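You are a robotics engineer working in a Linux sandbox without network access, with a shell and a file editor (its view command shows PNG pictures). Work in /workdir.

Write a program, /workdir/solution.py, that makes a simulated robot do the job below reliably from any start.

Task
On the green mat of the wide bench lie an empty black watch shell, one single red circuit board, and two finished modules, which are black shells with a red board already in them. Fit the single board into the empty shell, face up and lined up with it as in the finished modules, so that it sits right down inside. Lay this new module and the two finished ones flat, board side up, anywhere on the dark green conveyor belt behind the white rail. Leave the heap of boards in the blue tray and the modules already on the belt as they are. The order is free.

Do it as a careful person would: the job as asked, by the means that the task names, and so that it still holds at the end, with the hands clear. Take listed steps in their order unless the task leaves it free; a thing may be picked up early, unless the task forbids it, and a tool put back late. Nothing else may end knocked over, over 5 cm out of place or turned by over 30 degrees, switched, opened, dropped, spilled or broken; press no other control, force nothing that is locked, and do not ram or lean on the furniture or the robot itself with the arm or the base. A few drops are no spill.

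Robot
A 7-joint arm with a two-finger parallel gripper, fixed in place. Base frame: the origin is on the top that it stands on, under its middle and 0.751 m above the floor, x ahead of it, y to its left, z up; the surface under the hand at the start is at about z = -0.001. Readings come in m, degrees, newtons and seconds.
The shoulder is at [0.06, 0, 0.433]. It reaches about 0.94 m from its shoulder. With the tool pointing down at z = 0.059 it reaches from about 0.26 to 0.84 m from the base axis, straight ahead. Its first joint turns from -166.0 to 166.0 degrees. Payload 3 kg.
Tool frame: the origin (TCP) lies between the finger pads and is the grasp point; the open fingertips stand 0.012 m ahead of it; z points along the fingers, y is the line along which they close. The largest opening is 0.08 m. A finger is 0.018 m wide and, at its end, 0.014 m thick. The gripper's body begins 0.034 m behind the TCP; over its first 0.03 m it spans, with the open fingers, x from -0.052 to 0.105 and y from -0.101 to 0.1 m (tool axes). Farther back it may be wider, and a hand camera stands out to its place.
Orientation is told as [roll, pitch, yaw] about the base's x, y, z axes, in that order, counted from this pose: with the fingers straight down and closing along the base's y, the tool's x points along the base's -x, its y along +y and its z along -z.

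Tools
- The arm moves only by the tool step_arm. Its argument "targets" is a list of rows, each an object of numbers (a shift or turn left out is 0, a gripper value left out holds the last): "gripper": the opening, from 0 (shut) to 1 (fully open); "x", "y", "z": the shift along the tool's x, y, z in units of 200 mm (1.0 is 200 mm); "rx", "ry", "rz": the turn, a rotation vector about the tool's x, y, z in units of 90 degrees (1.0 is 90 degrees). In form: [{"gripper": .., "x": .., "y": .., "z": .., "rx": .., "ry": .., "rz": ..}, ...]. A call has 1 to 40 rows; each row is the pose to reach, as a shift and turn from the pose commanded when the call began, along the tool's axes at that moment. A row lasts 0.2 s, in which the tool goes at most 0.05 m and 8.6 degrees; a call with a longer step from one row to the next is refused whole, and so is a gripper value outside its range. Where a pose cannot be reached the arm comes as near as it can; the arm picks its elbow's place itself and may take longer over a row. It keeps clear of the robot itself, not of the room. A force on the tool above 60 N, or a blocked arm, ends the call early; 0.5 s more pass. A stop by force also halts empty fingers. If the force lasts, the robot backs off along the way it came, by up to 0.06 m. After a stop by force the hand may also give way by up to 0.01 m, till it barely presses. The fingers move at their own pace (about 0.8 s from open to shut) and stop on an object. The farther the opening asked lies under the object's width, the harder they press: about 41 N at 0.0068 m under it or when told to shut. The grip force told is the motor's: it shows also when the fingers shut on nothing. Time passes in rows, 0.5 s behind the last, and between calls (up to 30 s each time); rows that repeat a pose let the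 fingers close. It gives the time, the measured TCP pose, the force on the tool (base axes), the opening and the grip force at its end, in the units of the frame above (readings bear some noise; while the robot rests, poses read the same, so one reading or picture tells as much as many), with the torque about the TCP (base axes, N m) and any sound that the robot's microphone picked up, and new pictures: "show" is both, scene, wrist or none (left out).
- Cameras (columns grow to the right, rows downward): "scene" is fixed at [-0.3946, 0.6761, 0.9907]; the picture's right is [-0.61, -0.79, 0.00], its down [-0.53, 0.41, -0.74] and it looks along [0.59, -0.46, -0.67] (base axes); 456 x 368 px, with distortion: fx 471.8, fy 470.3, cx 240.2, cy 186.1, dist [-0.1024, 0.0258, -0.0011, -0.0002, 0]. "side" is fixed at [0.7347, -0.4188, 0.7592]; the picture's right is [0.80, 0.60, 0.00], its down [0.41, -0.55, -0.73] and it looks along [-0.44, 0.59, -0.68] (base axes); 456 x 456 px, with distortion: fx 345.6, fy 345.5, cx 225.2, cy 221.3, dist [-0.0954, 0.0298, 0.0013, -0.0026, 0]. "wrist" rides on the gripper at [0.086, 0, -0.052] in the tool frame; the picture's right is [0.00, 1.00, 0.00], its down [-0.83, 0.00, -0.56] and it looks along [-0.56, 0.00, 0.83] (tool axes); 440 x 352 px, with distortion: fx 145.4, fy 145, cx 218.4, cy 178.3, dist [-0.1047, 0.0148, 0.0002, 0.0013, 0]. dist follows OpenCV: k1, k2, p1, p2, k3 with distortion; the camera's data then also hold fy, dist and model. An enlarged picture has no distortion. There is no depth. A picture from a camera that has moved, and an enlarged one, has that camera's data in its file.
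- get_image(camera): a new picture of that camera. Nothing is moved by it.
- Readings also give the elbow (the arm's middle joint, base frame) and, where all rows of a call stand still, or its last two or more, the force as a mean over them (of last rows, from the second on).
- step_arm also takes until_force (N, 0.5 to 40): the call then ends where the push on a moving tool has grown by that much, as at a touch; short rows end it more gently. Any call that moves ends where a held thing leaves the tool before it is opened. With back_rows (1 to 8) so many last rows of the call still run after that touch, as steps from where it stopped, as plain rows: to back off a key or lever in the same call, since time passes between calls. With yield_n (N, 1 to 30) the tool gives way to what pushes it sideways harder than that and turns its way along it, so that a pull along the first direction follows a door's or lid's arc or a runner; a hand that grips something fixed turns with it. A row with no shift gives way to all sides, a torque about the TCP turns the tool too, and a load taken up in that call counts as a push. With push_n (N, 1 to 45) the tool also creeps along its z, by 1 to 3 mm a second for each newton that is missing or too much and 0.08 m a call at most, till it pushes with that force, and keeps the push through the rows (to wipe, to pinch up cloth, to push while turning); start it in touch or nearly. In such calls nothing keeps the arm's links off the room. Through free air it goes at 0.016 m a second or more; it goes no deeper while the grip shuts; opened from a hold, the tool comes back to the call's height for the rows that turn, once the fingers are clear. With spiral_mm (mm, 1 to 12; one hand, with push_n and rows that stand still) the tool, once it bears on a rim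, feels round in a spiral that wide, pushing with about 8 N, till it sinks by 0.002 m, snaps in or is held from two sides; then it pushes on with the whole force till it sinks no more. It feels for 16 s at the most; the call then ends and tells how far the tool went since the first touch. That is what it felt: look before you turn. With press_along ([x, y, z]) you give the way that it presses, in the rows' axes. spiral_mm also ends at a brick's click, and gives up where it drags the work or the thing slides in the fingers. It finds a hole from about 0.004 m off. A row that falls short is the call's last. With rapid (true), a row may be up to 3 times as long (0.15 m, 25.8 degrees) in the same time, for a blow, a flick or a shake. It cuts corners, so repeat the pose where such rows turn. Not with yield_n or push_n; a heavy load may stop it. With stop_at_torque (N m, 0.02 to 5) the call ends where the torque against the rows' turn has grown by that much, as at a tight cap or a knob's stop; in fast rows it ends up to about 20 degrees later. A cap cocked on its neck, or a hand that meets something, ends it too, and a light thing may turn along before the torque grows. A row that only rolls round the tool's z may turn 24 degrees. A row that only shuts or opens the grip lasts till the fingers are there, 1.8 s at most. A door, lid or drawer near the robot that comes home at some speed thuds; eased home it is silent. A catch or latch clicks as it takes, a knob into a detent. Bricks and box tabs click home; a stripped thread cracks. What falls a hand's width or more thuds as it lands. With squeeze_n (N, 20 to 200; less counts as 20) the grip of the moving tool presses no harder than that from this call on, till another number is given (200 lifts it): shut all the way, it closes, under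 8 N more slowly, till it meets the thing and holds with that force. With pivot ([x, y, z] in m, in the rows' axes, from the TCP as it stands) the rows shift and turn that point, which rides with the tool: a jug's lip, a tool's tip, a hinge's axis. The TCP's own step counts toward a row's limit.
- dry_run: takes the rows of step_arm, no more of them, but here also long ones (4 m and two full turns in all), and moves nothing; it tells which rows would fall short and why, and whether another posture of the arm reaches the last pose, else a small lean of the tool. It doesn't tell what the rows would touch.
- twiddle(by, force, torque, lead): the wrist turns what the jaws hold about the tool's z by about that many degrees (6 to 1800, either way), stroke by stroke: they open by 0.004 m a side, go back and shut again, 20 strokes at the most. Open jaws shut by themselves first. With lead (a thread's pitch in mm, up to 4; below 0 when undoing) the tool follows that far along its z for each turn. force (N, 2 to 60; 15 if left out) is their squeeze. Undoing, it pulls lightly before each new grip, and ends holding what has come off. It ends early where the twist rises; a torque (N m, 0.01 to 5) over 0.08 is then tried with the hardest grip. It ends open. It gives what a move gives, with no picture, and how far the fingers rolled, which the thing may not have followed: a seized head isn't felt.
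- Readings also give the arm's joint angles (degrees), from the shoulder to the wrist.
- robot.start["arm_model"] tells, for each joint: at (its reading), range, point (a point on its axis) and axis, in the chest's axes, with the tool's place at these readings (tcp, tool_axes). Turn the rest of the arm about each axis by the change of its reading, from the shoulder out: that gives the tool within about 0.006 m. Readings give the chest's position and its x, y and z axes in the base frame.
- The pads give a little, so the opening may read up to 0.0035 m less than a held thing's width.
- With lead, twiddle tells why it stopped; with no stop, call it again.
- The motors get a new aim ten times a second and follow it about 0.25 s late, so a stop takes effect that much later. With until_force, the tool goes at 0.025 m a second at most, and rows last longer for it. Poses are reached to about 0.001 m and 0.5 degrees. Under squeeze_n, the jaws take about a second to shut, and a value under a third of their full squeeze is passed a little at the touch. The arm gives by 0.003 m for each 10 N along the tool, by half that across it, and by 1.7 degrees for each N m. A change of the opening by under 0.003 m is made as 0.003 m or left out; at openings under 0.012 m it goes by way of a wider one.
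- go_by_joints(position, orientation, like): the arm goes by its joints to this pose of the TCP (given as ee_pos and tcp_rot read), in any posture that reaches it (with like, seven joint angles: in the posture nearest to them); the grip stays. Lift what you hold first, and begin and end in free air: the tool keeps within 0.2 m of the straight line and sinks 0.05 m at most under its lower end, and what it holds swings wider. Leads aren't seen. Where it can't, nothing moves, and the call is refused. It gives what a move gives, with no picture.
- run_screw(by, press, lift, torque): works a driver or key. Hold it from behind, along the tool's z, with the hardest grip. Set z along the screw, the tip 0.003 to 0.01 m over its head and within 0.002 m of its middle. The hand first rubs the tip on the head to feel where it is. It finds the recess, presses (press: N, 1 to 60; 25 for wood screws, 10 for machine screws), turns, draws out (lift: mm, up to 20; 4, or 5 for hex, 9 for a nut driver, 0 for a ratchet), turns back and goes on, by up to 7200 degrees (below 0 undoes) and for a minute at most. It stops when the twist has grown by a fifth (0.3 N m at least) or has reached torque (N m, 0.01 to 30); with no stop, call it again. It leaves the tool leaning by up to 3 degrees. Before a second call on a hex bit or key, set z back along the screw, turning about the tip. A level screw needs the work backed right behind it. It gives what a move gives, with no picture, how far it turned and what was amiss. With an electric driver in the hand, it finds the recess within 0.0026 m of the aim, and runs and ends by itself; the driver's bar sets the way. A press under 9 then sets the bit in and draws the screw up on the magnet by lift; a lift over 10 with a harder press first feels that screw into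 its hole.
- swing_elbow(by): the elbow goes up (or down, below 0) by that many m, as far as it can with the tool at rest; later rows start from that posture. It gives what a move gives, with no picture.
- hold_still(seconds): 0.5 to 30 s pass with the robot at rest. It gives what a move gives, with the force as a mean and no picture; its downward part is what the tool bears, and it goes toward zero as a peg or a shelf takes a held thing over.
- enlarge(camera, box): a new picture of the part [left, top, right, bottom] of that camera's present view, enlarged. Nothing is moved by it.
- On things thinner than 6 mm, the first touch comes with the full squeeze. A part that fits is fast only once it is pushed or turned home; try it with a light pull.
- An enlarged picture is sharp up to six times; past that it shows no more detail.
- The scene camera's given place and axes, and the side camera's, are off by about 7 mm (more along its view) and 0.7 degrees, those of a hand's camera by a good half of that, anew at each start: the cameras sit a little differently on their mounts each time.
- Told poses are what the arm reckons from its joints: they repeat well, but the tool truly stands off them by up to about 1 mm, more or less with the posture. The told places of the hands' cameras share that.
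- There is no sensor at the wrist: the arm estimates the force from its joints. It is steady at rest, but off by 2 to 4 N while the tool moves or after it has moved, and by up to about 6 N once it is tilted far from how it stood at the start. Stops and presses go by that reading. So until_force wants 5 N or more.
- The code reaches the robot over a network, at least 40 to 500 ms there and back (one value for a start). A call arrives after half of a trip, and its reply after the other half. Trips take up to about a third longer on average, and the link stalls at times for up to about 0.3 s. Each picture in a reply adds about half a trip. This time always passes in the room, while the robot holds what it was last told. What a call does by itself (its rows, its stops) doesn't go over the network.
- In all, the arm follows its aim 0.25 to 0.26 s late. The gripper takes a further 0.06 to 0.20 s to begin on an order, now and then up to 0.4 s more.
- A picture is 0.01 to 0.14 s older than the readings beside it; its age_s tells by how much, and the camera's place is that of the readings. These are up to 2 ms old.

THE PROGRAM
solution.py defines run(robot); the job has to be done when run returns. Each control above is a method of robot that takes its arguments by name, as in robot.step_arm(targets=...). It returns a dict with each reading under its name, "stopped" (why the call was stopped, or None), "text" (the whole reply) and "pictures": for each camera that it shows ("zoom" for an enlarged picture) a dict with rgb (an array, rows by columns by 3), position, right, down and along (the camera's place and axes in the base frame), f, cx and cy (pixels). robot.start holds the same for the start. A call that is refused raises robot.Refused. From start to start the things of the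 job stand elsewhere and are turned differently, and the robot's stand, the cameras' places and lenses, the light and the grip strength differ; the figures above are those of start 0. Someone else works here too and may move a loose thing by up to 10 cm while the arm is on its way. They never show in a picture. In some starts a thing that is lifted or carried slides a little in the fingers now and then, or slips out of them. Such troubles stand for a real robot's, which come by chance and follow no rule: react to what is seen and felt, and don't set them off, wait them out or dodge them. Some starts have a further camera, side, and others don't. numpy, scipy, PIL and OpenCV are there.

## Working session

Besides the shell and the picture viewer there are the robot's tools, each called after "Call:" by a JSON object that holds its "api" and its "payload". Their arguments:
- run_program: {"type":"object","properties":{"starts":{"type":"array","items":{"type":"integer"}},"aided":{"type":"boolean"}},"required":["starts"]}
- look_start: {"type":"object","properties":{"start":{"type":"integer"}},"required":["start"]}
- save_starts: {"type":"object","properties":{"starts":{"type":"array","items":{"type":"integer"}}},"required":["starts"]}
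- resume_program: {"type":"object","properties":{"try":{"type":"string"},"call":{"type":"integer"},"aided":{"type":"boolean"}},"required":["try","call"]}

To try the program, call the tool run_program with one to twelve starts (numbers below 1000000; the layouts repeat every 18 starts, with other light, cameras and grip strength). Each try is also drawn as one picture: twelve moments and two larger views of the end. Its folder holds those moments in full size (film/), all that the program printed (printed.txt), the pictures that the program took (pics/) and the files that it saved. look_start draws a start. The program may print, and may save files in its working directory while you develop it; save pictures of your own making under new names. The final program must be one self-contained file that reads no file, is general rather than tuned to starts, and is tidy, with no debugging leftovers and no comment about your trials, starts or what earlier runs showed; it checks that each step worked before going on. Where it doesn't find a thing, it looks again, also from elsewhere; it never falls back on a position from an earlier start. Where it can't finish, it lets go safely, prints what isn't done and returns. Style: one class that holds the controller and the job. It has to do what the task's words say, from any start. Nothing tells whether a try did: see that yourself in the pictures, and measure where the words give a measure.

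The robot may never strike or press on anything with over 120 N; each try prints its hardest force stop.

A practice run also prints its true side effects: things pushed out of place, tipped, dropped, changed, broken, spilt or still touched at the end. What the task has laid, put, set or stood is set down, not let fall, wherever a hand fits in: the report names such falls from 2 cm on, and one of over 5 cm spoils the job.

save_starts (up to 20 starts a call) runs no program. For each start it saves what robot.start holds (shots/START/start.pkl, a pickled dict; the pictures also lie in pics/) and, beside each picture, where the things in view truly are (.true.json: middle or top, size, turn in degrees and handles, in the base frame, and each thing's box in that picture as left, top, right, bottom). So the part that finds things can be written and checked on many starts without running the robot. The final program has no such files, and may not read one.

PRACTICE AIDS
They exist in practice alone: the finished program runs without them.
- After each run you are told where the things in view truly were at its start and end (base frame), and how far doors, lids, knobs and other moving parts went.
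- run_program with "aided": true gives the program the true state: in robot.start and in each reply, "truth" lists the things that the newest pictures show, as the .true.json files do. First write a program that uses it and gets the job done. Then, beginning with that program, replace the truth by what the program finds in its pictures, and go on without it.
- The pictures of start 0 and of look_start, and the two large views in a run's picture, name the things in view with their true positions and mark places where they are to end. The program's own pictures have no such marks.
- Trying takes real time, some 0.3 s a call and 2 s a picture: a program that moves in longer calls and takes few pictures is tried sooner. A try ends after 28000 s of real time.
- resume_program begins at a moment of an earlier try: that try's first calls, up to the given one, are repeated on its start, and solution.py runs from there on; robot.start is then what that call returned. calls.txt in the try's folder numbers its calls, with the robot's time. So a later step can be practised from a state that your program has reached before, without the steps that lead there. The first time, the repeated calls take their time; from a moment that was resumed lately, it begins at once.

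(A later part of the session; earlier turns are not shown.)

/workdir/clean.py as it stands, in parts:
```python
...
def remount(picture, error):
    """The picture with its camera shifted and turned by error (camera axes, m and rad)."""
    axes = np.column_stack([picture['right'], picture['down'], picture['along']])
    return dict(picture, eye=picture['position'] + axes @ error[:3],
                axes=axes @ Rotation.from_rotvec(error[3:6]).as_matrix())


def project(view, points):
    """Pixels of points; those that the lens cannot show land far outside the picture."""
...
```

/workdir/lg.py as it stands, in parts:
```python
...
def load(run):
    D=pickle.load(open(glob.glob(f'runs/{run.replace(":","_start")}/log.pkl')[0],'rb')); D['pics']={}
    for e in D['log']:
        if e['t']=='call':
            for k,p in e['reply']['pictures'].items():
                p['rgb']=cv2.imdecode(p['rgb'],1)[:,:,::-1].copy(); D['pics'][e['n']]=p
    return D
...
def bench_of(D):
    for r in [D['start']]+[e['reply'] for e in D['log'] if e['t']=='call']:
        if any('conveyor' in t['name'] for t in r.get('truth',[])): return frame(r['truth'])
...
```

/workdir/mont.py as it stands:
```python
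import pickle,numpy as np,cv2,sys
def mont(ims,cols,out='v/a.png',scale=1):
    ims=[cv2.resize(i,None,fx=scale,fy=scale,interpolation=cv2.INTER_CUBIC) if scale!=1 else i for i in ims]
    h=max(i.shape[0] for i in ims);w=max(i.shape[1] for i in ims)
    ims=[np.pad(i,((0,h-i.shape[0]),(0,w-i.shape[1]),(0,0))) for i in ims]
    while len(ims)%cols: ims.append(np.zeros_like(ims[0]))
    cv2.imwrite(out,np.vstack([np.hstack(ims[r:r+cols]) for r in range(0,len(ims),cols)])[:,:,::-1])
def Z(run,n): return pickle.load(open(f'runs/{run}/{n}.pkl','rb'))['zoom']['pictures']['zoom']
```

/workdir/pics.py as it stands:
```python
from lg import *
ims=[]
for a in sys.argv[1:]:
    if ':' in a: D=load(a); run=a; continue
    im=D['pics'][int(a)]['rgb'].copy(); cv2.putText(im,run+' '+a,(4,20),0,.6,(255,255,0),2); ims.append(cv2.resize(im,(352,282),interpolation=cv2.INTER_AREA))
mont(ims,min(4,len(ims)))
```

Call:
{"api": "run_program", "payload": {"starts": [4,6,7,8,9,10,11,13,14,15,16,17], "aided": true}}

```text
start 4: the program ran to its end; ended at 405 s after 295 calls; force stops 0; side effects: none; picture: runs/010_start4/film.png
truly, at the start (base frame, m): wet-glued red circuit board middle [0.432, 0.206, 0.003], turned -39.0 degrees; work shell top [0.364, 0.382, 0.003], turned 65.0 degrees; black watch shell middle [0.364, 0.382, 0.003], turned 65.0 degrees; green conveyor belt middle [0.624, 0.548, -0.04], turned -39.0 degrees; wet-glued watch module middle [0.288, 0.291, 0.003], turned -53.0 degrees; cured watch module middle [0.305, 0.003, 0.003], turned -27.0 degrees; light blue tray middle [0.434, 0.548, 0.422], turned -51.0 degrees; small light blue tray middle [0.445, 0.564, 0.429], turned -49.0 degrees; heaped red circuit board middle [0.165,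 0.527, 0.079], turned -76.0 degrees; black watch module middle [0.53, 0.455, 0.405], turned 42.0 degrees; heaped red circuit board middle [0.21, 0.537, 0.068], turned 1.0 degrees; heaped red circuit board middle [0.136, 0.494, 0.09], turned 93.0 degrees; red circuit board middle [0.526, 0.465, 0.428], turned 165.0 degrees; fitted red circuit board middle [0.534, 0.468, 0.416], turned 42.0 degrees; heaped red circuit board middle [0.173, 0.573, 0.077], turned -107.0 degrees; heaped red circuit board middle [0.156, 0.512, 0.075], turned 71.0 degrees
truly, at the end (base frame, m): wet-glued red circuit board middle [0.432, 0.206, 0.003], turned -39.0 degrees; work shell top [0.364, 0.382, 0.003], turned 65.0 degrees; black watch shell middle [0.364, 0.382, 0.003], turned 65.0 degrees; green conveyor belt middle [0.624, 0.548, -0.04], turned -39.0 degrees; wet-glued watch module middle [0.514, 0.497, -0.001], turned -128.0 degrees; cured watch module middle [0.443, 0.529, -0.001], turned 52.0 degrees; fitted red circuit board middle [0.709, 0.296, 0.002], turned -171.0 degrees; slide table of the press middle [0.471, -0.109, 0.022], slid to 0.0 (shut 0.0, open 0.075); black watch module middle [0.721, 0.305, -0.001], turned -171.0 degrees; wet-glued red circuit board middle [0.512, 0.482, 0.002], turned -128.0 degrees; ram of the press middle [0.479, -0.1, 0.155], slid to 0.0 (shut 0.0, open 0.041); bonded red circuit board middle [0.445, 0.544, 0.002], turned 52.0 degrees; press lever middle [0.531, -0.093, 0.261], turned to -0.0 degrees (shut 0.0, open 88.0); heaped red circuit board middle [0.146, 0.474, 0.069], turned -96.0 degrees; heaped red circuit board middle [0.098, 0.396, 0.084], turned 18.0 degrees; heaped red circuit board middle [0.117, 0.443, 0.073], turned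 65.0 degrees
truly, parts that move: slide table of the press slides from 0 (shut) to 75 (open) mm: 0 at the start, 0 to 0 on the way, 0 at the end; ram of the press slides from 0 (shut) to 41 (open) mm: 0 at the start, 0 to 0 on the way, 0 at the end; press lever turns from 0 (shut) to 88 (open) degrees: -0 at the start, -0 to -0 on the way, -0 at the end
Looking again: the fingers missed the part.
Looking again: the fingers missed the part.
Looking again: the fingers missed the part.
Looking again: the fingers missed the part.
Looking again: the fingers missed the part.
Looking again: the fingers missed the part.
Looking again: the fingers missed the part.
Looking again: the fingers missed the part.
Looking again: the fingers missed the part.
Looking again: the fingers missed the part.
Not done: the loose board was not seen to sit right down in the shell.
Not done: 2 of 3 modules are laid on the belt, and 2 parts were last seen off it.
wall 417 cpu 25

start 6: the program ran to its end; ended at 210 s after 149 calls; force stops 0; side effects: none; picture: runs/010_start6/film.png
truly, at the start (base frame, m): wet-glued red circuit board middle [0.413, 0.34, 0.003], turned -88.0 degrees; work shell top [0.524, 0.515, 0.003], turned -52.0 degrees; black watch shell middle [0.524, 0.515, 0.004], turned -52.0 degrees; green conveyor belt middle [0.797, 0.415, -0.04], turned -88.0 degrees; wet-glued watch module middle [0.385, 0.505, 0.004], turned -102.0 degrees; cured watch module middle [0.176, 0.305, 0.004], turned -76.0 degrees; ram of the press middle [0.21, 0.106, 0.155], slid to 0.0 (shut 0.0, open 0.041); press lever middle [0.249, 0.071, 0.261], turned to -0.0 degrees (shut 0.0, open 88.0); bonded red circuit board middle [0.186, 0.294, 0.006], turned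 -76.0 degrees; slide table of the press middle [0.198, 0.106, 0.022], slid to 0.0 (shut 0.0, open 0.075); wet-glued red circuit board middle [0.389, 0.491, 0.006], turned -102.0 degrees; fitted red circuit board middle [0.645, 0.314, 0.408], turned -101.0 degrees; black watch module middle [0.655, 0.326, 0.406], turned -101.0 degrees; black watch module middle [0.658, 0.39, 0.41], turned -96.0 degrees; fitted red circuit board middle [0.665, 0.377, 0.41], turned -96.0 degrees; black watch module middle [0.666, 0.427, 0.406], turned -7.0 degrees
truly, at the end (base frame, m): wet-glued red circuit board middle [0.683, 0.415, 0.002], turned -178.0 degrees; work shell top [0.696, 0.423, -0.001], turned -178.0 degrees; black watch shell middle [0.696, 0.423, 0.0], turned -178.0 degrees; green conveyor belt middle [0.797, 0.415, -0.04], turned -88.0 degrees; wet-glued watch module middle [0.697, 0.349, 0.0], turned -177.0 degrees; cured watch module middle [0.698, 0.273, 0.0], turned -179.0 degrees; black watch module middle [0.658, 0.39, 0.41], turned -96.0 degrees; fitted red circuit board middle [0.665, 0.377, 0.41], turned -96.0 degrees; black watch module middle [0.666, 0.427, 0.406], turned -7.0 degrees; red circuit board middle [0.671, 0.436, 0.429], turned 115.0 degrees; fitted red circuit board middle [0.645, 0.314, 0.408], turned -101.0 degrees; black watch module middle [0.655, 0.326, 0.406], turned -101.0 degrees; fitted red circuit board middle [0.678, 0.432, 0.416], turned -7.0 degrees; red circuit board middle [0.667, 0.375, 0.433], turned 62.0 degrees; black watch module middle [0.692, 0.388, 0.413], turned -93.0 degrees; fitted red circuit board middle [0.688, 0.373, 0.411], turned -93.0 degrees
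truly, parts that move: ram of the press slides from 0 (shut) to 41 (open) mm: 0 at the start, 0 to 0 on the way, 0 at the end; press lever turns from 0 (shut) to 88 (open) degrees: -0 at the start, -0 to -0 on the way, -0 at the end; slide table of the press slides from 0 (shut) to 75 (open) mm: 0 at the start, 0 to 0 on the way, 0 at the end
wall 215 cpu 12

start 7: the program ran to its end; ended at 239 s after 161 calls; force stops 0; side effects: none; picture: runs/010_start7/film.png
truly, at the start (base frame, m): wet-glued red circuit board middle [0.43, 0.289, -0.001], turned -91.0 degrees; work shell top [0.527, 0.459, -0.001], turned 31.0 degrees; black watch shell middle [0.527, 0.459, 0.0], turned 31.0 degrees; green conveyor belt middle [0.817, 0.347, -0.044], turned -91.0 degrees; wet-glued watch module middle [0.409, 0.455, 0.0], turned -105.0 degrees; cured watch module middle [0.192, 0.265, 0.0], turned -79.0 degrees; bonded red circuit board middle [0.202, 0.253, 0.002], turned -79.0 degrees; heaped red circuit board middle [0.298, 0.673, 0.062], turned -109.0 degrees; wet-glued red circuit board middle [0.413, 0.441, 0.002], turned -105.0 degrees; heaped red circuit board middle [0.283, 0.678, 0.047], turned -99.0 degrees; heaped red circuit board middle [0.301, 0.697, 0.073], turned -39.0 degrees; heaped red circuit board middle [0.3, 0.689, 0.073], turned -31.0 degrees; heaped red circuit board middle [0.272, 0.702, 0.067], turned -76.0 degrees; heaped red circuit board middle [0.375, 0.669, 0.08], turned -34.0 degrees; heaped red circuit board middle [0.373, 0.684, 0.084], turned 71.0 degrees; heaped red circuit board middle [0.336, 0.697, 0.074], turned 176.0 degrees
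truly, at the end (base frame, m): wet-glued red circuit board middle [0.697, 0.379, -0.002], turned -1.0 degrees; work shell top [0.683, 0.371, -0.005], turned -1.0 degrees; black watch shell middle [0.683, 0.371, -0.004], turned -1.0 degrees; green conveyor belt middle [0.817, 0.347, -0.044], turned -91.0 degrees; wet-glued watch module middle [0.702, 0.301, -0.004], turned 179.0 degrees; cured watch module middle [0.7, 0.226, -0.004], turned 179.0 degrees; black watch module middle [0.677, 0.328, 0.405], turned -98.0 degrees; fitted red circuit board middle [0.683, 0.315, 0.406], turned -98.0 degrees; red circuit board middle [0.692, 0.374, 0.424], turned 112.0 degrees; fitted red circuit board middle [0.661, 0.253, 0.403], turned -103.0 degrees; black watch module middle [0.671, 0.264, 0.401], turned -103.0 degrees; red circuit board middle [0.685, 0.313, 0.428], turned 59.0 degrees; black watch module middle [0.714, 0.333, 0.421], turned -48.0 degrees; fitted red circuit board middle [0.706, 0.31, 0.407], turned -95.0 degrees; fitted red circuit board middle [0.703, 0.288, 0.422], turned 83.0 degrees; fitted red circuit board middle [0.704, 0.254, 0.408], turned -133.0 degrees
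truly, parts that move: press lever turns from 0 (shut) to 88 (open) degrees: -0 at the start, -0 to -0 on the way, -0 at the end; ram of the press slides from 0 (shut) to 41 (open) mm: 0 at the start, 0 to 0 on the way, 0 at the end; slide table of the press slides from 0 (shut) to 75 (open) mm: 0 at the start, 0 to 0 on the way, 0 at the end
Looking again: a part slipped out of the fingers.
wall 248 cpu 14

start 8: the program ran to its end; ended at 253 s after 169 calls; force stops 0; side effects: none; picture: runs/010_start8/film.png
truly, at the start (base frame, m): wet-glued red circuit board middle [0.453, 0.146, -0.005], turned -46.0 degrees; work shell top [0.439, 0.315, -0.005], turned -123.0 degrees; black watch shell middle [0.439, 0.315, -0.004], turned -123.0 degrees; green conveyor belt middle [0.69, 0.459, -0.048], turned -46.0 degrees; wet-glued watch module middle [0.322, 0.25, -0.004], turned -60.0 degrees; cured watch module middle [0.3, -0.038, -0.004], turned -34.0 degrees; heaped red circuit board middle [0.148, 0.379, 0.076], turned 11.0 degrees; heaped red circuit board middle [0.136, 0.388, 0.08], turned 116.0 degrees; light blue tray middle [0.501, 0.484, 0.415], turned -58.0 degrees; heaped red circuit board middle [0.173, 0.423, 0.065], turned 57.0 degrees; heaped red circuit board middle [0.206, 0.45, 0.062], turned -103.0 degrees; heaped red circuit board middle [0.199, 0.471, 0.083], turned 85.0 degrees; heaped red circuit board middle [0.178, 0.436, 0.058], turned 52.0 degrees; heaped red circuit board middle [0.176, 0.426, 0.054], turned 112.0 degrees; black watch module middle [0.584, 0.38, 0.398], turned 35.0 degrees; heaped red circuit board middle [0.232, 0.5, 0.071], turned -84.0 degrees
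truly, at the end (base frame, m): wet-glued red circuit board middle [0.573, 0.399, -0.006], turned -136.0 degrees; work shell top [0.577, 0.414, -0.009], turned -136.0 degrees; black watch shell middle [0.577, 0.414, -0.008], turned -136.0 degrees; green conveyor belt middle [0.69, 0.459, -0.048], turned -46.0 degrees; wet-glued watch module middle [0.526, 0.468, -0.008], turned -136.0 degrees; cured watch module middle [0.617, 0.347, -0.008], turned 44.0 degrees; black watch module middle [0.603, 0.347, 0.401], turned -54.0 degrees; black watch module middle [0.584, 0.38, 0.398], turned 35.0 degrees; red circuit board middle [0.581, 0.39, 0.42], turned 157.0 degrees; fitted red circuit board middle [0.616, 0.342, 0.402], turned -54.0 degrees; fitted red circuit board middle [0.643, 0.282, 0.399], turned -59.0 degrees; black watch module middle [0.643, 0.297, 0.397], turned -59.0 degrees; fitted red circuit board middle [0.589, 0.392, 0.408], turned 35.0 degrees; red circuit board middle [0.618, 0.342, 0.424], turned 103.0 degrees; black watch module middle [0.629, 0.368, 0.404], turned -51.0 degrees; light blue tray middle [0.501, 0.484, 0.415], turned -58.0 degrees
truly, parts that move: slide table of the press slides from 0 (shut) to 75 (open) mm: 0 at the start, 0 to 0 on the way, 0 at the end; ram of the press slides from 0 (shut) to 41 (open) mm: 0 at the start, 0 to 0 on the way, 0 at the end; press lever turns from 0 (shut) to 88 (open) degrees: -0 at the start, -0 to -0 on the way, -0 at the end
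Looking again: something is in the way beside the part.
wall 286 cpu 14

start 9: the program ran to its end; ended at 326 s after 237 calls; force stops 0; side effects: none; picture: runs/010_start9/film.png
truly, at the start (base frame, m): wet-glued red circuit board middle [0.311, -0.396, -0.003], turned 179.0 degrees; work shell top [0.469, -0.512, -0.003], turned 163.0 degrees; black watch shell middle [0.469, -0.512, -0.003], turned 163.0 degrees; green conveyor belt middle [0.365, -0.785, -0.046], turned 179.0 degrees; wet-glued watch module middle [0.478, -0.378, -0.003], turned 165.0 degrees; cured watch module middle [0.29, -0.158, -0.003], turned -169.0 degrees; heaped red circuit board middle [0.697, -0.269, 0.06], turned 161.0 degrees; heaped red circuit board middle [0.702, -0.254, 0.044], turned 170.0 degrees; heaped red circuit board middle [0.721, -0.272, 0.071], turned -130.0 degrees; heaped red circuit board middle [0.726, -0.243, 0.065], turned -167.0 degrees; heaped red circuit board middle [0.712, -0.271, 0.07], turned -122.0 degrees; heaped red circuit board middle [0.72, -0.25, 0.042], turned 115.0 degrees; heaped red circuit board middle [0.692, -0.346, 0.077], turned -124.0 degrees; heaped red circuit board middle [0.721, -0.308, 0.071], turned 86.0 degrees; heaped red circuit board middle [0.707, -0.344, 0.081], turned -19.0 degrees; heaped red circuit board middle [0.713, -0.332, 0.062], turned 93.0 degrees
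truly, at the end (base frame, m): wet-glued red circuit board middle [0.311, -0.396, -0.003], turned 179.0 degrees; work shell top [0.469, -0.512, -0.003], turned 163.0 degrees; black watch shell middle [0.469, -0.512, -0.003], turned 163.0 degrees; green conveyor belt middle [0.365, -0.785, -0.046], turned 179.0 degrees; wet-glued watch module middle [0.478, -0.378, -0.003], turned 165.0 degrees; cured watch module middle [0.29, -0.158, -0.003], turned -169.0 degrees; bonded red circuit board middle [0.278, -0.168, -0.001], turned -169.0 degrees; slide table of the press middle [0.09, -0.169, 0.015], slid to 0.0 (shut 0.0, open 0.075); wet-glued red circuit board middle [0.463, -0.381, -0.001], turned 165.0 degrees; ram of the press middle [0.089, -0.181, 0.149], slid to 0.0 (shut 0.0, open 0.041); press lever middle [0.052, -0.218, 0.254], turned to -0.0 degrees (shut 0.0, open 88.0); heaped red circuit board middle [0.697, -0.269, 0.06], turned 161.0 degrees; heaped red circuit board middle [0.702, -0.254, 0.044], turned 170.0 degrees; heaped red circuit board middle [0.721, -0.272, 0.071], turned -130.0 degrees; heaped red circuit board middle [0.712, -0.271, 0.07], turned -122.0 degrees; heaped red circuit board middle [0.726, -0.243, 0.065], turned -167.0 degrees
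truly, parts that move: press lever turns from 0 (shut) to 88 (open) degrees: -0 at the start, -0 to -0 on the way, -0 at the end; ram of the press slides from 0 (shut) to 41 (open) mm: 0 at the start, 0 to 0 on the way, 0 at the end; slide table of the press slides from 0 (shut) to 75 (open) mm: 0 at the start, 0 to 0 on the way, 0 at the end
Looking again: the views of the board do not agree.
Looking again: the views of the board do not agree.
Looking again: the module is not where it was.
Looking again: the module is not where it was.
Looking again: the views of the shell do not agree.
Looking again: the views of the shell do not agree.
Looking again: the module is not where it was.
Looking again: the module is not where it was.
Not done: the loose board was not seen to sit right down in the shell.
Not done: 0 of 3 modules are laid on the belt, and 4 parts were last seen off it.
wall 298 cpu 30

start 10: the program ran to its end; ended at 240 s after 153 calls; force stops 0; side effects: none; picture: runs/010_start10/film.png
truly, at the start (base frame, m): wet-glued red circuit board middle [0.414, 0.325, 0.001], turned -91.0 degrees; work shell top [0.533, 0.427, 0.001], turned -105.0 degrees; black watch shell middle [0.533, 0.427, 0.002], turned -105.0 degrees; green conveyor belt middle [0.802, 0.382, -0.042], turned -91.0 degrees; wet-glued watch module middle [0.394, 0.491, 0.002], turned -105.0 degrees; cured watch module middle [0.176, 0.301, 0.002], turned -79.0 degrees; press lever middle [0.238, 0.064, 0.259], turned to -0.0 degrees (shut 0.0, open 88.0); ram of the press middle [0.201, 0.101, 0.153], slid to 0.0 (shut 0.0, open 0.041); wet-glued red circuit board middle [0.398, 0.476, 0.004], turned -105.0 degrees; bonded red circuit board middle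 [0.186, 0.29, 0.004], turned -79.0 degrees; fitted red circuit board middle [0.645, 0.288, 0.405], turned -103.0 degrees; black watch module middle [0.656, 0.3, 0.403], turned -103.0 degrees; fitted red circuit board middle [0.668, 0.35, 0.408], turned -98.0 degrees; black watch module middle [0.662, 0.363, 0.407], turned -98.0 degrees; fitted red circuit board middle [0.688, 0.29, 0.41], turned -133.0 degrees; black watch module middle [0.672, 0.4, 0.404], turned -10.0 degrees
truly, at the end (base frame, m): wet-glued red circuit board middle [0.675, 0.378, 0.0], turned 179.0 degrees; work shell top [0.688, 0.385, -0.003], turned 179.0 degrees; black watch shell middle [0.688, 0.385, -0.002], turned 179.0 degrees; green conveyor belt middle [0.802, 0.382, -0.042], turned -91.0 degrees; wet-glued watch module middle [0.687, 0.31, -0.002], turned 179.0 degrees; cured watch module middle [0.685, 0.236, -0.002], turned 179.0 degrees; black watch module middle [0.662, 0.363, 0.407], turned -98.0 degrees; fitted red circuit board middle [0.668, 0.35, 0.408], turned -98.0 degrees; fitted red circuit board middle [0.645, 0.288, 0.405], turned -103.0 degrees; black watch module middle [0.656, 0.3, 0.403], turned -103.0 degrees; black watch module middle [0.672, 0.4, 0.404], turned -10.0 degrees; red circuit board middle [0.677, 0.409, 0.426], turned 112.0 degrees; red circuit board middle [0.67, 0.348, 0.43], turned 59.0 degrees; fitted red circuit board middle [0.684, 0.404, 0.414], turned -10.0 degrees; black watch module middle [0.696, 0.36, 0.41], turned -96.0 degrees; fitted red circuit board middle [0.691, 0.345, 0.409], turned -96.0 degrees
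truly, parts that move: press lever turns from 0 (shut) to 88 (open) degrees: -0 at the start, -0 to -0 on the way, -0 at the end; ram of the press slides from 0 (shut) to 41 (open) mm: 0 at the start, 0 to 0 on the way, 0 at the end; slide table of the press slides from 0 (shut) to 75 (open) mm: 0 at the start, 0 to 0 on the way, 0 at the end
wall 246 cpu 12

start 11: the program ran to its end; ended at 272 s after 186 calls; force stops 1, the hardest at 133 N; side effects: cured module/cap tipped; picture: runs/010_start11/film.png
truly, at the start (base frame, m): wet-glued red circuit board middle [0.53, -0.055, 0.0], turned -131.0 degrees; work shell top [0.74, 0.014, -0.001], turned 95.0 degrees; black watch shell middle [0.74, 0.014, 0.0], turned 95.0 degrees; green conveyor belt middle [0.862, -0.264, -0.044], turned -131.0 degrees; wet-glued watch module middle [0.622, 0.085, 0.0], turned -145.0 degrees; cured watch module middle [0.334, 0.081, 0.0], turned -119.0 degrees; black hard case middle [0.547, -0.456, 0.402], turned -166.0 degrees; lid of the hard case middle [0.548, -0.456, 0.414], turned to -0.0 degrees (shut 0.0, open 150.0); black phone middle [0.631, -0.371, 0.402], turned 45.0 degrees; black door fob middle [0.545, -0.466, 0.42], turned -156.0 degrees; press lever middle [0.227, -0.139, 0.257], turned to -0.0 degrees (shut 0.0, open 88.0); black watch module middle [0.69, -0.304, 0.402], turned -53.0 degrees; fitted red circuit board middle [0.682, -0.233, 0.404], turned -144.0 degrees; fitted red circuit board middle [0.683, -0.286, 0.422], turned -113.0 degrees; black watch module middle [0.695, -0.325, 0.419], turned 49.0 degrees; black watch module middle [0.696, -0.276, 0.42], turned -113.0 degrees
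truly, at the end (base frame, m): wet-glued red circuit board middle [0.795, -0.169, -0.002], turned -42.0 degrees; work shell top [0.78, -0.166, -0.005], turned -42.0 degrees; black watch shell middle [0.78, -0.166, -0.004], turned -42.0 degrees; green conveyor belt middle [0.862, -0.264, -0.044], turned -131.0 degrees; wet-glued watch module middle [0.747, -0.23, -0.004], turned 138.0 degrees; cured watch module middle [1.024, -0.459, 0.001], turned -18.0 degrees; light blue tray middle [0.872, -0.073, 0.419], turned -143.0 degrees; small light blue tray middle [0.887, -0.086, 0.426], turned -141.0 degrees; red circuit board middle [0.784, -0.161, 0.425], turned 72.0 degrees; black watch module middle [0.743, -0.187, 0.406], turned -139.0 degrees; fitted red circuit board middle [0.74, -0.201, 0.406], turned -139.0 degrees; red circuit board middle [0.74, -0.203, 0.429], turned 18.0 degrees; black watch module middle [0.774, -0.207, 0.422], turned -89.0 degrees; heaped red circuit board middle [0.736, 0.269, 0.08], turned -74.0 degrees; black watch module middle [0.767, -0.211, 0.409], turned -136.0 degrees; heaped red circuit board middle [0.744, 0.282, 0.084], turned 31.0 degrees
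truly, parts that move: lid of the hard case turns from 0 (shut) to 150 (open) degrees: -0 at the start, -0 to -0 on the way, -0 at the end; press lever turns from 0 (shut) to 88 (open) degrees: -0 at the start, -0 to -0 on the way, -0 at the end; ram of the press slides from 0 (shut) to 41 (open) mm: 0 at the start, 0 to 0 on the way, 0 at the end; slide table of the press slides from 0 (shut) to 75 (open) mm: 0 at the start, 0 to 0 on the way, 0 at the end; probe clamp of the tester turns from 0 (shut) to 105 (open) degrees: 95.1 at the start, 95.1 to 95.1 on the way, 95.1 at the end
Looking again: a part slipped out of the fingers.
Looking again: a move was stopped.
Not done: 2 of 3 modules are laid on the belt, and 0 parts were last seen off it.
wall 282 cpu 13

start 13: the program ran to its end; ended at 263 s after 153 calls; force stops 0; side effects: none; picture: runs/010_start13/film.png
truly, at the start (base frame, m): wet-glued red circuit board middle [0.506, -0.039, -0.002], turned -132.0 degrees; work shell top [0.673, 0.001, -0.002], turned 137.0 degrees; black watch shell middle [0.673, 0.001, -0.001], turned 137.0 degrees; green conveyor belt middle [0.837, -0.25, -0.045], turned -132.0 degrees; wet-glued watch module middle [0.6, 0.1, -0.001], turned -146.0 degrees; cured watch module middle [0.311, 0.099, -0.001], turned -120.0 degrees; wet-glued red circuit board middle [0.593, 0.086, 0.001], turned -146.0 degrees; bonded red circuit board middle [0.311, 0.084, 0.001], turned -120.0 degrees; heaped red circuit board middle [0.66, 0.337, 0.061], turned -150.0 degrees; heaped red circuit board middle [0.715, 0.284, 0.079], turned -75.0 degrees; heaped red circuit board middle [0.651, 0.351, 0.046], turned -140.0 degrees; heaped red circuit board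 middle [0.723, 0.296, 0.083], turned 30.0 degrees; heaped red circuit board middle [0.678, 0.354, 0.072], turned -80.0 degrees; heaped red circuit board middle [0.671, 0.348, 0.072], turned -72.0 degrees; heaped red circuit board middle [0.658, 0.376, 0.067], turned -117.0 degrees; heaped red circuit board middle [0.704, 0.33, 0.073], turned 135.0 degrees
truly, at the end (base frame, m): wet-glued red circuit board middle [0.74, -0.169, -0.003], turned 137.0 degrees; work shell top [0.755, -0.173, -0.006], turned 137.0 degrees; black watch shell middle [0.755, -0.173, -0.005], turned 137.0 degrees; green conveyor belt middle [0.837, -0.25, -0.045], turned -132.0 degrees; wet-glued watch module middle [0.806, -0.116, -0.005], turned 137.0 degrees; cured watch module middle [0.705, -0.228, -0.005], turned 137.0 degrees; black watch module middle [0.719, -0.172, 0.404], turned -139.0 degrees; fitted red circuit board middle [0.657, -0.218, 0.402], turned -144.0 degrees; black watch module middle [0.75, -0.151, 0.401], turned -51.0 degrees; black watch module middle [0.672, -0.216, 0.401], turned -144.0 degrees; red circuit board middle [0.76, -0.147, 0.423], turned 71.0 degrees; red circuit board middle [0.715, -0.188, 0.428], turned 18.0 degrees; black watch module middle [0.742, -0.196, 0.408], turned -136.0 degrees; fitted red circuit board middle [0.729, -0.205, 0.406], turned -136.0 degrees; black watch module middle [0.749, -0.192, 0.421], turned -89.0 degrees; fitted red circuit board middle [0.69, -0.245, 0.407], turned -174.0 degrees
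truly, parts that move: press lever turns from 0 (shut) to 88 (open) degrees: -0 at the start, -0 to -0 on the way, -0 at the end; lid of the hard case turns from 0 (shut) to 150 (open) degrees: 23.5 at the start, 23.5 to 23.5 on the way, 23.5 at the end; ram of the press slides from 0 (shut) to 41 (open) mm: 0 at the start, 0 to 0 on the way, 0 at the end; slide table of the press slides from 0 (shut) to 75 (open) mm: 0 at the start, 0 to 0 on the way, 0 at the end
wall 259 cpu 12

start 14: the program ran to its end; ended at 216 s after 147 calls; force stops 0; side effects: none; picture: runs/010_start14/film.png
truly, at the start (base frame, m): wet-glued red circuit board middle [0.538, -0.052, 0.001], turned -135.0 degrees; work shell top [0.736, -0.011, 0.001], turned 102.0 degrees; black watch shell middle [0.736, -0.011, 0.001], turned 102.0 degrees; green conveyor belt middle [0.856, -0.282, -0.042], turned -135.0 degrees; wet-glued watch module middle [0.64, 0.081, 0.001], turned -149.0 degrees; cured watch module middle [0.351, 0.097, 0.001], turned -123.0 degrees; press lever middle [0.23, -0.116, 0.258], turned to -0.0 degrees (shut 0.0, open 88.0); ram of the press middle [0.229, -0.064, 0.153], slid to 0.0 (shut 0.0, open 0.041); bonded red circuit board middle [0.35, 0.082, 0.003], turned -123.0 degrees; wet-glued red circuit board middle [0.632, 0.068, 0.003], turned -149.0 degrees; fitted red circuit board middle [0.678, -0.24, 0.405], turned -148.0 degrees; black watch module middle [0.693, -0.239, 0.403], turned -148.0 degrees; black watch module middle [0.742, -0.198, 0.407], turned -142.0 degrees; fitted red circuit board middle [0.738, -0.211, 0.407], turned -142.0 degrees; slide table of the press middle [0.221, -0.055, 0.019], slid to 0.0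 (shut 0.0, open 0.075); black watch module middle [0.775, -0.178, 0.403], turned -54.0 degrees
truly, at the end (base frame, m): wet-glued red circuit board middle [0.786, -0.186, -0.001], turned -46.0 degrees; work shell top [0.771, -0.182, -0.003], turned -46.0 degrees; black watch shell middle [0.771, -0.182, -0.003], turned -46.0 degrees; green conveyor belt middle [0.856, -0.282, -0.042], turned -135.0 degrees; wet-glued watch module middle [0.732, -0.247, -0.003], turned 134.0 degrees; cured watch module middle [0.678, -0.299, -0.003], turned 134.0 degrees; black watch module middle [0.742, -0.198, 0.407], turned -142.0 degrees; fitted red circuit board middle [0.738, -0.211, 0.407], turned -142.0 degrees; black watch module middle [0.775, -0.178, 0.403], turned -54.0 degrees; fitted red circuit board middle [0.678, -0.24, 0.405], turned -148.0 degrees; red circuit board middle [0.785, -0.175, 0.426], turned 68.0 degrees; black watch module middle [0.693, -0.239, 0.403], turned -148.0 degrees; red circuit board middle [0.737, -0.214, 0.43], turned 15.0 degrees; fitted red circuit board middle [0.787, -0.184, 0.414], turned -54.0 degrees; black watch module middle [0.764, -0.223, 0.41], turned -140.0 degrees; fitted red circuit board middle [0.75, -0.231, 0.409], turned -140.0 degrees
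truly, parts that move: press lever turns from 0 (shut) to 88 (open) degrees: -0 at the start, -0 to -0 on the way, -0 at the end; ram of the press slides from 0 (shut) to 41 (open) mm: 0 at the start, 0 to 0 on the way, 0 at the end; slide table of the press slides from 0 (shut) to 75 (open) mm: 0 at the start, 0 to 0 on the way, 0 at the end
wall 228 cpu 13

start 15: the program ran to its end; ended at 291 s after 199 calls; force stops 0; side effects: none; picture: runs/010_start15/film.png
truly, at the start (base frame, m): wet-glued red circuit board middle [0.414, 0.311, -0.001], turned -91.0 degrees; work shell top [0.526, 0.434, -0.001], turned -156.0 degrees; black watch shell middle [0.526, 0.434, -0.001], turned -156.0 degrees; green conveyor belt middle [0.802, 0.368, -0.044], turned -91.0 degrees; wet-glued watch module middle [0.394, 0.478, -0.001], turned -105.0 degrees; cured watch module middle [0.176, 0.288, -0.001], turned -79.0 degrees; press lever middle [0.237, 0.051, 0.257], turned to -0.0 degrees (shut 0.0, open 88.0); fitted red circuit board middle [0.644, 0.274, 0.403], turned -103.0 degrees; black watch module middle [0.655, 0.286, 0.401], turned -103.0 degrees; ram of the press middle [0.2, 0.088, 0.151], slid to 0.0 (shut 0.0, open 0.041); wet-glued red circuit board middle [0.397, 0.463, 0.002], turned -105.0 degrees; black watch module middle [0.661, 0.349, 0.405], turned -98.0 degrees; black watch module middle [0.691, 0.291, 0.407], turned -133.0 degrees; black watch module middle [0.683, 0.25, 0.419], turned -73.0 degrees; black watch module middle [0.671, 0.386, 0.401], turned -10.0 degrees; fitted red circuit board middle [0.679, 0.235, 0.421], turned -73.0 degrees
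truly, at the end (base frame, m): wet-glued red circuit board middle [0.674, 0.361, -0.002], turned 178.0 degrees; work shell top [0.687, 0.368, -0.005], turned 177.0 degrees; black watch shell middle [0.687, 0.368, -0.005], turned 177.0 degrees; green conveyor belt middle [0.802, 0.368, -0.044], turned -91.0 degrees; wet-glued watch module middle [0.684, 0.289, -0.005], turned 178.0 degrees; cured watch module middle [0.682, 0.214, -0.005], turned 178.0 degrees; black watch module middle [0.661, 0.349, 0.405], turned -98.0 degrees; fitted red circuit board middle [0.644, 0.274, 0.403], turned -103.0 degrees; black watch module middle [0.655, 0.286, 0.401], turned -103.0 degrees; black watch module middle [0.671, 0.386, 0.401], turned -10.0 degrees; red circuit board middle [0.676, 0.395, 0.424], turned 112.0 degrees; red circuit board middle [0.669, 0.335, 0.428], turned 59.0 degrees; black watch module middle [0.695, 0.346, 0.408], turned -96.0 degrees; black watch module middle [0.698, 0.354, 0.421], turned -49.0 degrees; black watch module middle [0.691, 0.291, 0.407], turned -133.0 degrees; black watch module middle [0.683, 0.25, 0.419], turned -73.0 degrees
truly, parts that move: press lever turns from 0 (shut) to 88 (open) degrees: -0 at the start, -0 to -0 on the way, -0 at the end; ram of the press slides from 0 (shut) to 41 (open) mm: 0 at the start, 0 to 0 on the way, 0 at the end; lid of the hard case turns from 0 (shut) to 150 (open) degrees: -0 at the start, -0 to -0 on the way, -0 at the end; slide table of the press slides from 0 (shut) to 75 (open) mm: 0 at the start, 0 to 0 on the way, 0 at the end
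Looking again: a part slipped out of the fingers.
Looking again: a part slipped out of the fingers.
wall 295 cpu 18

start 16: the program ran to its end; ended at 212 s after 144 calls; force stops 0; side effects: none; picture: runs/010_start16/film.png
truly, at the start (base frame, m): wet-glued red circuit board middle [0.449, 0.174, -0.004], turned -40.0 degrees; work shell top [0.437, 0.327, -0.005], turned -38.0 degrees; black watch shell middle [0.437, 0.327, -0.004], turned -38.0 degrees; green conveyor belt middle [0.651, 0.51, -0.048], turned -40.0 degrees; wet-glued watch module middle [0.307, 0.264, -0.004], turned -54.0 degrees; cured watch module middle [0.316, -0.024, -0.004], turned -28.0 degrees; heaped red circuit board middle [0.171, 0.451, 0.062], turned -97.0 degrees; heaped red circuit board middle [0.162, 0.472, 0.083], turned 91.0 degrees; heaped red circuit board middle [0.237, 0.512, 0.06], turned -1.0 degrees; heaped red circuit board middle [0.192, 0.504, 0.072], turned -78.0 degrees; heaped red circuit board middle [0.141, 0.421, 0.066], turned 63.0 degrees; heaped red circuit board middle [0.166, 0.475, 0.058], turned 44.0 degrees; heaped red circuit board middle [0.121, 0.374, 0.076], turned 17.0 degrees; heaped red circuit board middle [0.145, 0.435, 0.058], turned 58.0 degrees; heaped red circuit board middle [0.183, 0.489, 0.067], turned 69.0 degrees; heaped red circuit board middle [0.172, 0.462, 0.058], turned -146.0 degrees
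truly, at the end (base frame, m): wet-glued red circuit board middle [0.568, 0.41, -0.006], turned -131.0 degrees; work shell top [0.571, 0.425, -0.009], turned -131.0 degrees; black watch shell middle [0.571, 0.425, -0.008], turned -131.0 degrees; green conveyor belt middle [0.651, 0.51, -0.048], turned -40.0 degrees; wet-glued watch module middle [0.514, 0.474, -0.008], turned -131.0 degrees; cured watch module middle [0.612, 0.366, -0.008], turned 49.0 degrees; black watch module middle [0.576, 0.39, 0.402], turned -48.0 degrees; fitted red circuit board middle [0.591, 0.387, 0.402], turned -48.0 degrees; fitted red circuit board middle [0.624, 0.33, 0.4], turned -53.0 degrees; black watch module middle [0.555, 0.421, 0.398], turned 41.0 degrees; black watch module middle [0.622, 0.345, 0.398], turned -53.0 degrees; red circuit board middle [0.55, 0.431, 0.421], turned 163.0 degrees; red circuit board middle [0.593, 0.387, 0.425], turned 109.0 degrees; fitted red circuit board middle [0.559, 0.434, 0.409], turned 41.0 degrees; black watch module middle [0.6, 0.414, 0.405], turned -45.0 degrees; fitted red circuit board middle [0.609, 0.401, 0.403], turned -45.0 degrees
truly, parts that move: slide table of the press slides from 0 (shut) to 75 (open) mm: 0 at the start, 0 to 0 on the way, 0 at the end; ram of the press slides from 0 (shut) to 41 (open) mm: 0 at the start, 0 to 0 on the way, 0 at the end; press lever turns from 0 (shut) to 88 (open) degrees: -0 at the start, -0 to -0 on the way, -0 at the end
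wall 248 cpu 12

start 17: the program ran to its end; ended at 509 s after 321 calls; force stops 0; side effects: none; picture: runs/010_start17/film.png
truly, at the start (base frame, m): wet-glued red circuit board middle [0.455, 0.261, 0.001], turned -93.0 degrees; work shell top [0.575, 0.417, 0.001], turned 1.0 degrees; black watch shell middle [0.575, 0.417, 0.002], turned 1.0 degrees; green conveyor belt middle [0.845, 0.301, -0.042], turned -93.0 degrees; wet-glued watch module middle [0.442, 0.429, 0.002], turned -107.0 degrees; cured watch module middle [0.216, 0.249, 0.002], turned -81.0 degrees; bonded red circuit board middle [0.225, 0.237, 0.004], turned -81.0 degrees; wet-glued red circuit board middle [0.445, 0.414, 0.004], turned -107.0 degrees; heaped red circuit board middle [0.341, 0.652, 0.064], turned -111.0 degrees; heaped red circuit board middle [0.326, 0.657, 0.049], turned -102.0 degrees; heaped red circuit board middle [0.345, 0.676, 0.075], turned -42.0 degrees; heaped red circuit board middle [0.344, 0.667, 0.075], turned -34.0 degrees; heaped red circuit board middle [0.316, 0.681, 0.069], turned -79.0 degrees; heaped red circuit board middle [0.418, 0.644, 0.082], turned -36.0 degrees; heaped red circuit board middle [0.323, 0.675, 0.047], turned -157.0 degrees; heaped red circuit board middle [0.416, 0.659, 0.086], turned 69.0 degrees
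truly, at the end (base frame, m): wet-glued red circuit board middle [0.728, 0.32, 0.0], turned -4.0 degrees; work shell top [0.715, 0.313, -0.003], turned -4.0 degrees; black watch shell middle [0.715, 0.313, -0.002], turned -4.0 degrees; green conveyor belt middle [0.845, 0.301, -0.042], turned -93.0 degrees; wet-glued watch module middle [0.728, 0.242, -0.002], turned 176.0 degrees; cured watch module middle [0.72, 0.167, -0.002], turned 176.0 degrees; black watch module middle [0.704, 0.289, 0.407], turned -101.0 degrees; fitted red circuit board middle [0.709, 0.276, 0.408], turned -101.0 degrees; fitted red circuit board middle [0.684, 0.214, 0.405], turned -106.0 degrees; black watch module middle [0.715, 0.325, 0.404], turned -12.0 degrees; black watch module middle [0.695, 0.226, 0.403], turned -106.0 degrees; red circuit board middle [0.72, 0.334, 0.426], turned 110.0 degrees; red circuit board middle [0.711, 0.274, 0.43], turned 56.0 degrees; fitted red circuit board middle [0.728, 0.329, 0.414], turned -12.0 degrees; black watch module middle [0.737, 0.284, 0.41], turned -98.0 degrees; fitted red circuit board middle [0.732, 0.27, 0.409], turned -98.0 degrees
truly, parts that move: press lever turns from 0 (shut) to 88 (open) degrees: -0 at the start, -0 to -0 on the way, -0 at the end; ram of the press slides from 0 (shut) to 41 (open) mm: 0 at the start, 0 to 0 on the way, 0 at the end; slide table of the press slides from 0 (shut) to 75 (open) mm: 0 at the start, 0 to 0 on the way, 0 at the end
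Looking again: something is in the way beside the part.
Looking again: something is in the way beside the part.
Looking again: something is in the way beside the part.
Looking again: something is in the way beside the part.
Looking again: something is in the way beside the part.
Looking again: something is in the way beside the part.
wall 459 cpu 24
```

```bash
cd /workdir && python tr.py 010:11 010:4 010:9 010:8 010:17 | cut -c1-130 | awk '!s[$2 $3 $4 $5]++ || /==|cal|clear/'; python lg.py 010:11 160 170 | cut -c1-190
```

```text
== 010:11
29 cal [0.9 -2.9 2.8|-0.0 0.1 -0.0] 1.007
142 deliver/travel 15 stopped in row 11: the held thing left the tool; t
165 deliver/travel 9 stopped in row 6: the force on the tool passed its
165 a move was stopped 158:fB0.67 162:sB0.33 162:fB0.61 162:fB0.61
clear (0.03, 'press', 134)
== 010:4
30 cal [1.5 0.0 -7.9|-0.1 -0.1 0.1] 0.999
41 the fingers missed the part 32:fS0.07 36:sB0.63 36:fB0.87 36:fB0.87
clear (0.012, 'press', 269)
== 010:9
38 cal [0.0 0.0 0.0|0.0 0.0 0.0] 1.000
38 the views of the board do not agree 38:fB0.27 38:sS0.62 38:fS0.43 38:fS0.43
70 cal [0.0 0.0 0.0|0.0 0.0 0.0] 1.000
93 cal [0.0 0.0 0.0|0.0 0.0 0.0] 1.000
93 the module is not where it was 93:fB0.31 93:sS0.65 93:fS0.39 93:fS0.42
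116 cal [0.0 0.0 0.0|0.0 0.0 0.0] 1.000
147 cal [0.0 0.0 0.0|0.0 0.0 0.0] 1.000
188 cal [0.0 0.0 0.0|0.0 0.0 0.0] 1.000
212 cal [0.0 0.0 0.0|0.0 0.0 0.0] 1.000
236 cal [0.0 0.0 0.0|0.0 0.0 0.0] 1.000
clear (0.039, 'shelf', 146)
== 010:8
30 cal [-2.6 0.9 5.6|-0.1 -0.0 0.1] 1.002
87 something is in the way beside the part 82:fS0.99 86:sB0.29 86:fB0.69 86:fB0.69
clear (0.031, 'shelf', 120)
== 010:17
29 cal [-0.7 3.7 0.4|-0.1 -0.1 0.2] 1.002
clear (0.027, 'press', 139)
160 t231 step take/jaws  [484.6 -41.1 7.7|5.4 0.0 0.0] o31.9 F [ 0  1 -1] q357 [  0   2 -12]   
161 t232 step take/rise  [484.6 -41.6 34.5|5.4 0.0 0.0] o31.9 F [ 0  0 -2] q357 [  0   2 -12]   
   162 board_at  -> [494.3 -40.4 27.5|-174.5 0.4 0.2] 
   162 belt_place  -> [696.9 -286.6 21.5|-221.7 0.0 0.0] 
163 t234 step deliver/travel  [500.1 -39.7 33.8|5.4 0.0 0.0] o31.9 F [-1  1  0] q357 [  0   2 -12]   
164 t236 step deliver/travel  [548.0 -156.0 34.7|-41.7 0.1 0.1] o31.9 F [ 0  1 -1] q357 [-5 18 10]   
165 t238 step deliver/travel  [616.8 -214.2 32.1|-41.7 0.2 -0.1] o36.5 F [ 0  0 -2] q357 [-8 16 10]  stopped in row 6: the force on the tool passed its limit at 133 N (the read 
   165 deliver  -> raised a move was stopped 
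   165 work  -> raised a move was stopped 
166 t239 step let_go/travel  [546.8 -155.9 34.1|-41.8 0.1 0.0] o33.8 F [1 0 0] q357 [-5 18 10]   
167 t242 step let_go/travel  [499.8 -40.3 34.1|5.7 -0.1 0.1] o33.8 F [-1  1 -1] q357 [  0   1 -12]   
168 t243 go_b travel/pose_elbow  [499.6 -40.2 34.0|5.5 -0.1 0.2] o33.8 F [0 0 0] q357 [  0  13 -22]   
169 t244 step let_go/travel  [484.9 -40.9 34.2|5.6 -0.1 0.2] o33.8 F [ 0  0 -1] q357 [  1  13 -22]   
170 t248 step let_go/feel_down {'until_force': 8} [485.0 -41.5 8.0|5.6 -0.1 0.1] o33.6 F [-1  0  0] q357 [  1  13 -22]  stopped in row 16: the force on the tool changed by as much as was ask
```

```bash
cd /workdir && python - <<'E'
from lg import *
D=load('010:11'); c0,M,yaw,z=bench_of(D)
for e in D['log']:
    if e['t']=='call' and e['n']==165: print(e['reply']['text'][-520:]); print(M@(np.array(e['reply']['ee_pos'][:2])-c0),z)
    if e['t']=='call' and e['n'] in (162,163,164,165,166,171,172):
        print(e['n'],e['reply'].get('finger_force'),[(t['name'],t['centre'],t.get('tilt')) for t in e['reply'].get('truth',[]) if 'cured' in t['name'] or 'bonded' in t['name']])
print(M@(np.array([1.024,-.459])-c0))
E
python lg.py 010:11 171 174 | cut -c1-120; python pics.py 010:11 158 162 176 186; tail -n +163 runs/010_start11/calls.txt | head -5 | cut -c1-200
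```

```text
162 None [('cured watch module', [0.494, -0.041, 0.027], 0), ('bonded red circuit board', [0.481, -0.049, 0.029], 0)]
163 23.0 [('cured watch module', [0.51, -0.039, 0.026], 0), ('bonded red circuit board', [0.497, -0.048, 0.028], 0)]
164 23.1 [('cured watch module', [0.555, -0.162, 0.027], 0), ('bonded red circuit board', [0.54, -0.159, 0.029], 0)]
1.5]
moment: [0.01, -0.04, 0.11]
opening: 0.0365
finger_force: 0.0
joint angles: [-12.3, 51.2, -7.5, 108.3, 15.8, 21.7, 10.0]
elbow: [0.3479, -0.074, 0.5681]
joints allow a turn about the tool's z of: [130.0, -270.0]
chest position: [-0.0001, 0.0002, 0.4331]
chest axes: [[1.0, 0.0, 0.0], [0.0, 1.0, 0.0], [0.0, 0.0, 1.0]]
heard: pop
stops so far: 1, the hardest at 133 N
stopped in row 6: the force on the tool passed its limit at 133 N (the readings are from after the stop); the commanded pose is now the measured one
[ 0.12328114 -0.21772653] -0.008
165 0.0 [('cured watch module', [1.024, -0.459, 0.003], 174)]
166 0.2 [('cured watch module', [1.024, -0.459, 0.001], 176)]
171 0.1 [('cured watch module', [1.024, -0.459, 0.001], 176)]
172 0.0 [('cured watch module', [1.024, -0.459, 0.001], 176)]
[0.04088681 0.25019446]
171 t249 step release/jaws  [485.0 -41.5 8.0|5.6 -0.1 0.1] o43.7 F [-1  0  0] q357 [  1  13 -22]   
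172 t250 step release/rise  [484.6 -41.7 34.3|5.6 -0.1 0.2] o43.7 F [ 0  0 -2] q357 [  1  13 -22]   
173 t251 step overhead/travel  [499.9 -40.0 34.0|5.6 0.3 -0.5] o43.7 F [ 0  2 -1] q357 [ -1  13 -21]   
174 t252 step overhead/travel  [555.9 32.6 34.0|5.5 0.1 0.2] o43.7 F [-1 -1 -1] q357 [ -3  14 -13]   
163 233.6 s step_arm
164 235.9 s step_arm
165 237.6 s step_arm
166 239.3 s step_arm
167 241.5 s step_armTraceback (most recent call last):
  File "/workdir/pics.py", line 5, in <module>
    im=D['pics'][int(a)]['rgb'].copy(); cv2.putText(im,run+' '+a,(4,20),0,.6,(255,255,0),2); ims.append(cv2.resize(im,(352,282),interpolation=cv2.INTER_AREA))
       ~~~~~~~~~^^^^^^^^
KeyError: 176
```

```bash
cd /workdir && python - <<'E'
from lg import *
from clean import *
D=load('010:11'); ns=[n for n,p in D['pics'].items() if 'dist' in p]; print(ns)
ims=[]
for n in (ns[0],ns[-3]):
    v=remount(D['pics'][n],np.zeros(6)); im=v['rgb'].copy()
    for p in project(v,[[.548,-.156,0],[.617,-.214,0],[.69,-.28,0]]): cv2.circle(im,tuple(np.int32(p).tolist()),2,(255,0,255),-1)
    ims.append(cv2.resize(im[:230],None,fx=1.6,fy=1.6))
ims.append(cv2.resize(D['pics'][162]['rgb'],(460,368)))
cv2.imwrite('v/a.png',np.hstack(ims)[:,:,::-1])
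for r in ['009:0','009:1','009:3','010:11','010:15','010:7']:
    print(r,[(e['n'],e['ctx'][-1],l[7:]) for e in load(r)['log'] if e['t']=='call' for l in e['reply']['text'].split('\n') if l.startswith('heard')])
E
```

```text
[4, 10, 13, 15, 147, 177, 179, 182, 184, 186]
009:0 [(79, 'press', 'snap')]
009:1 [(64, 'press', 'snap')]
009:3 [(104, 'press', 'snap')]
010:11 [(71, 'press', 'snap'), (165, 'travel', 'pop')]
010:15 [(99, 'press', 'snap')]
010:7 [(65, 'press', 'snap')]
```

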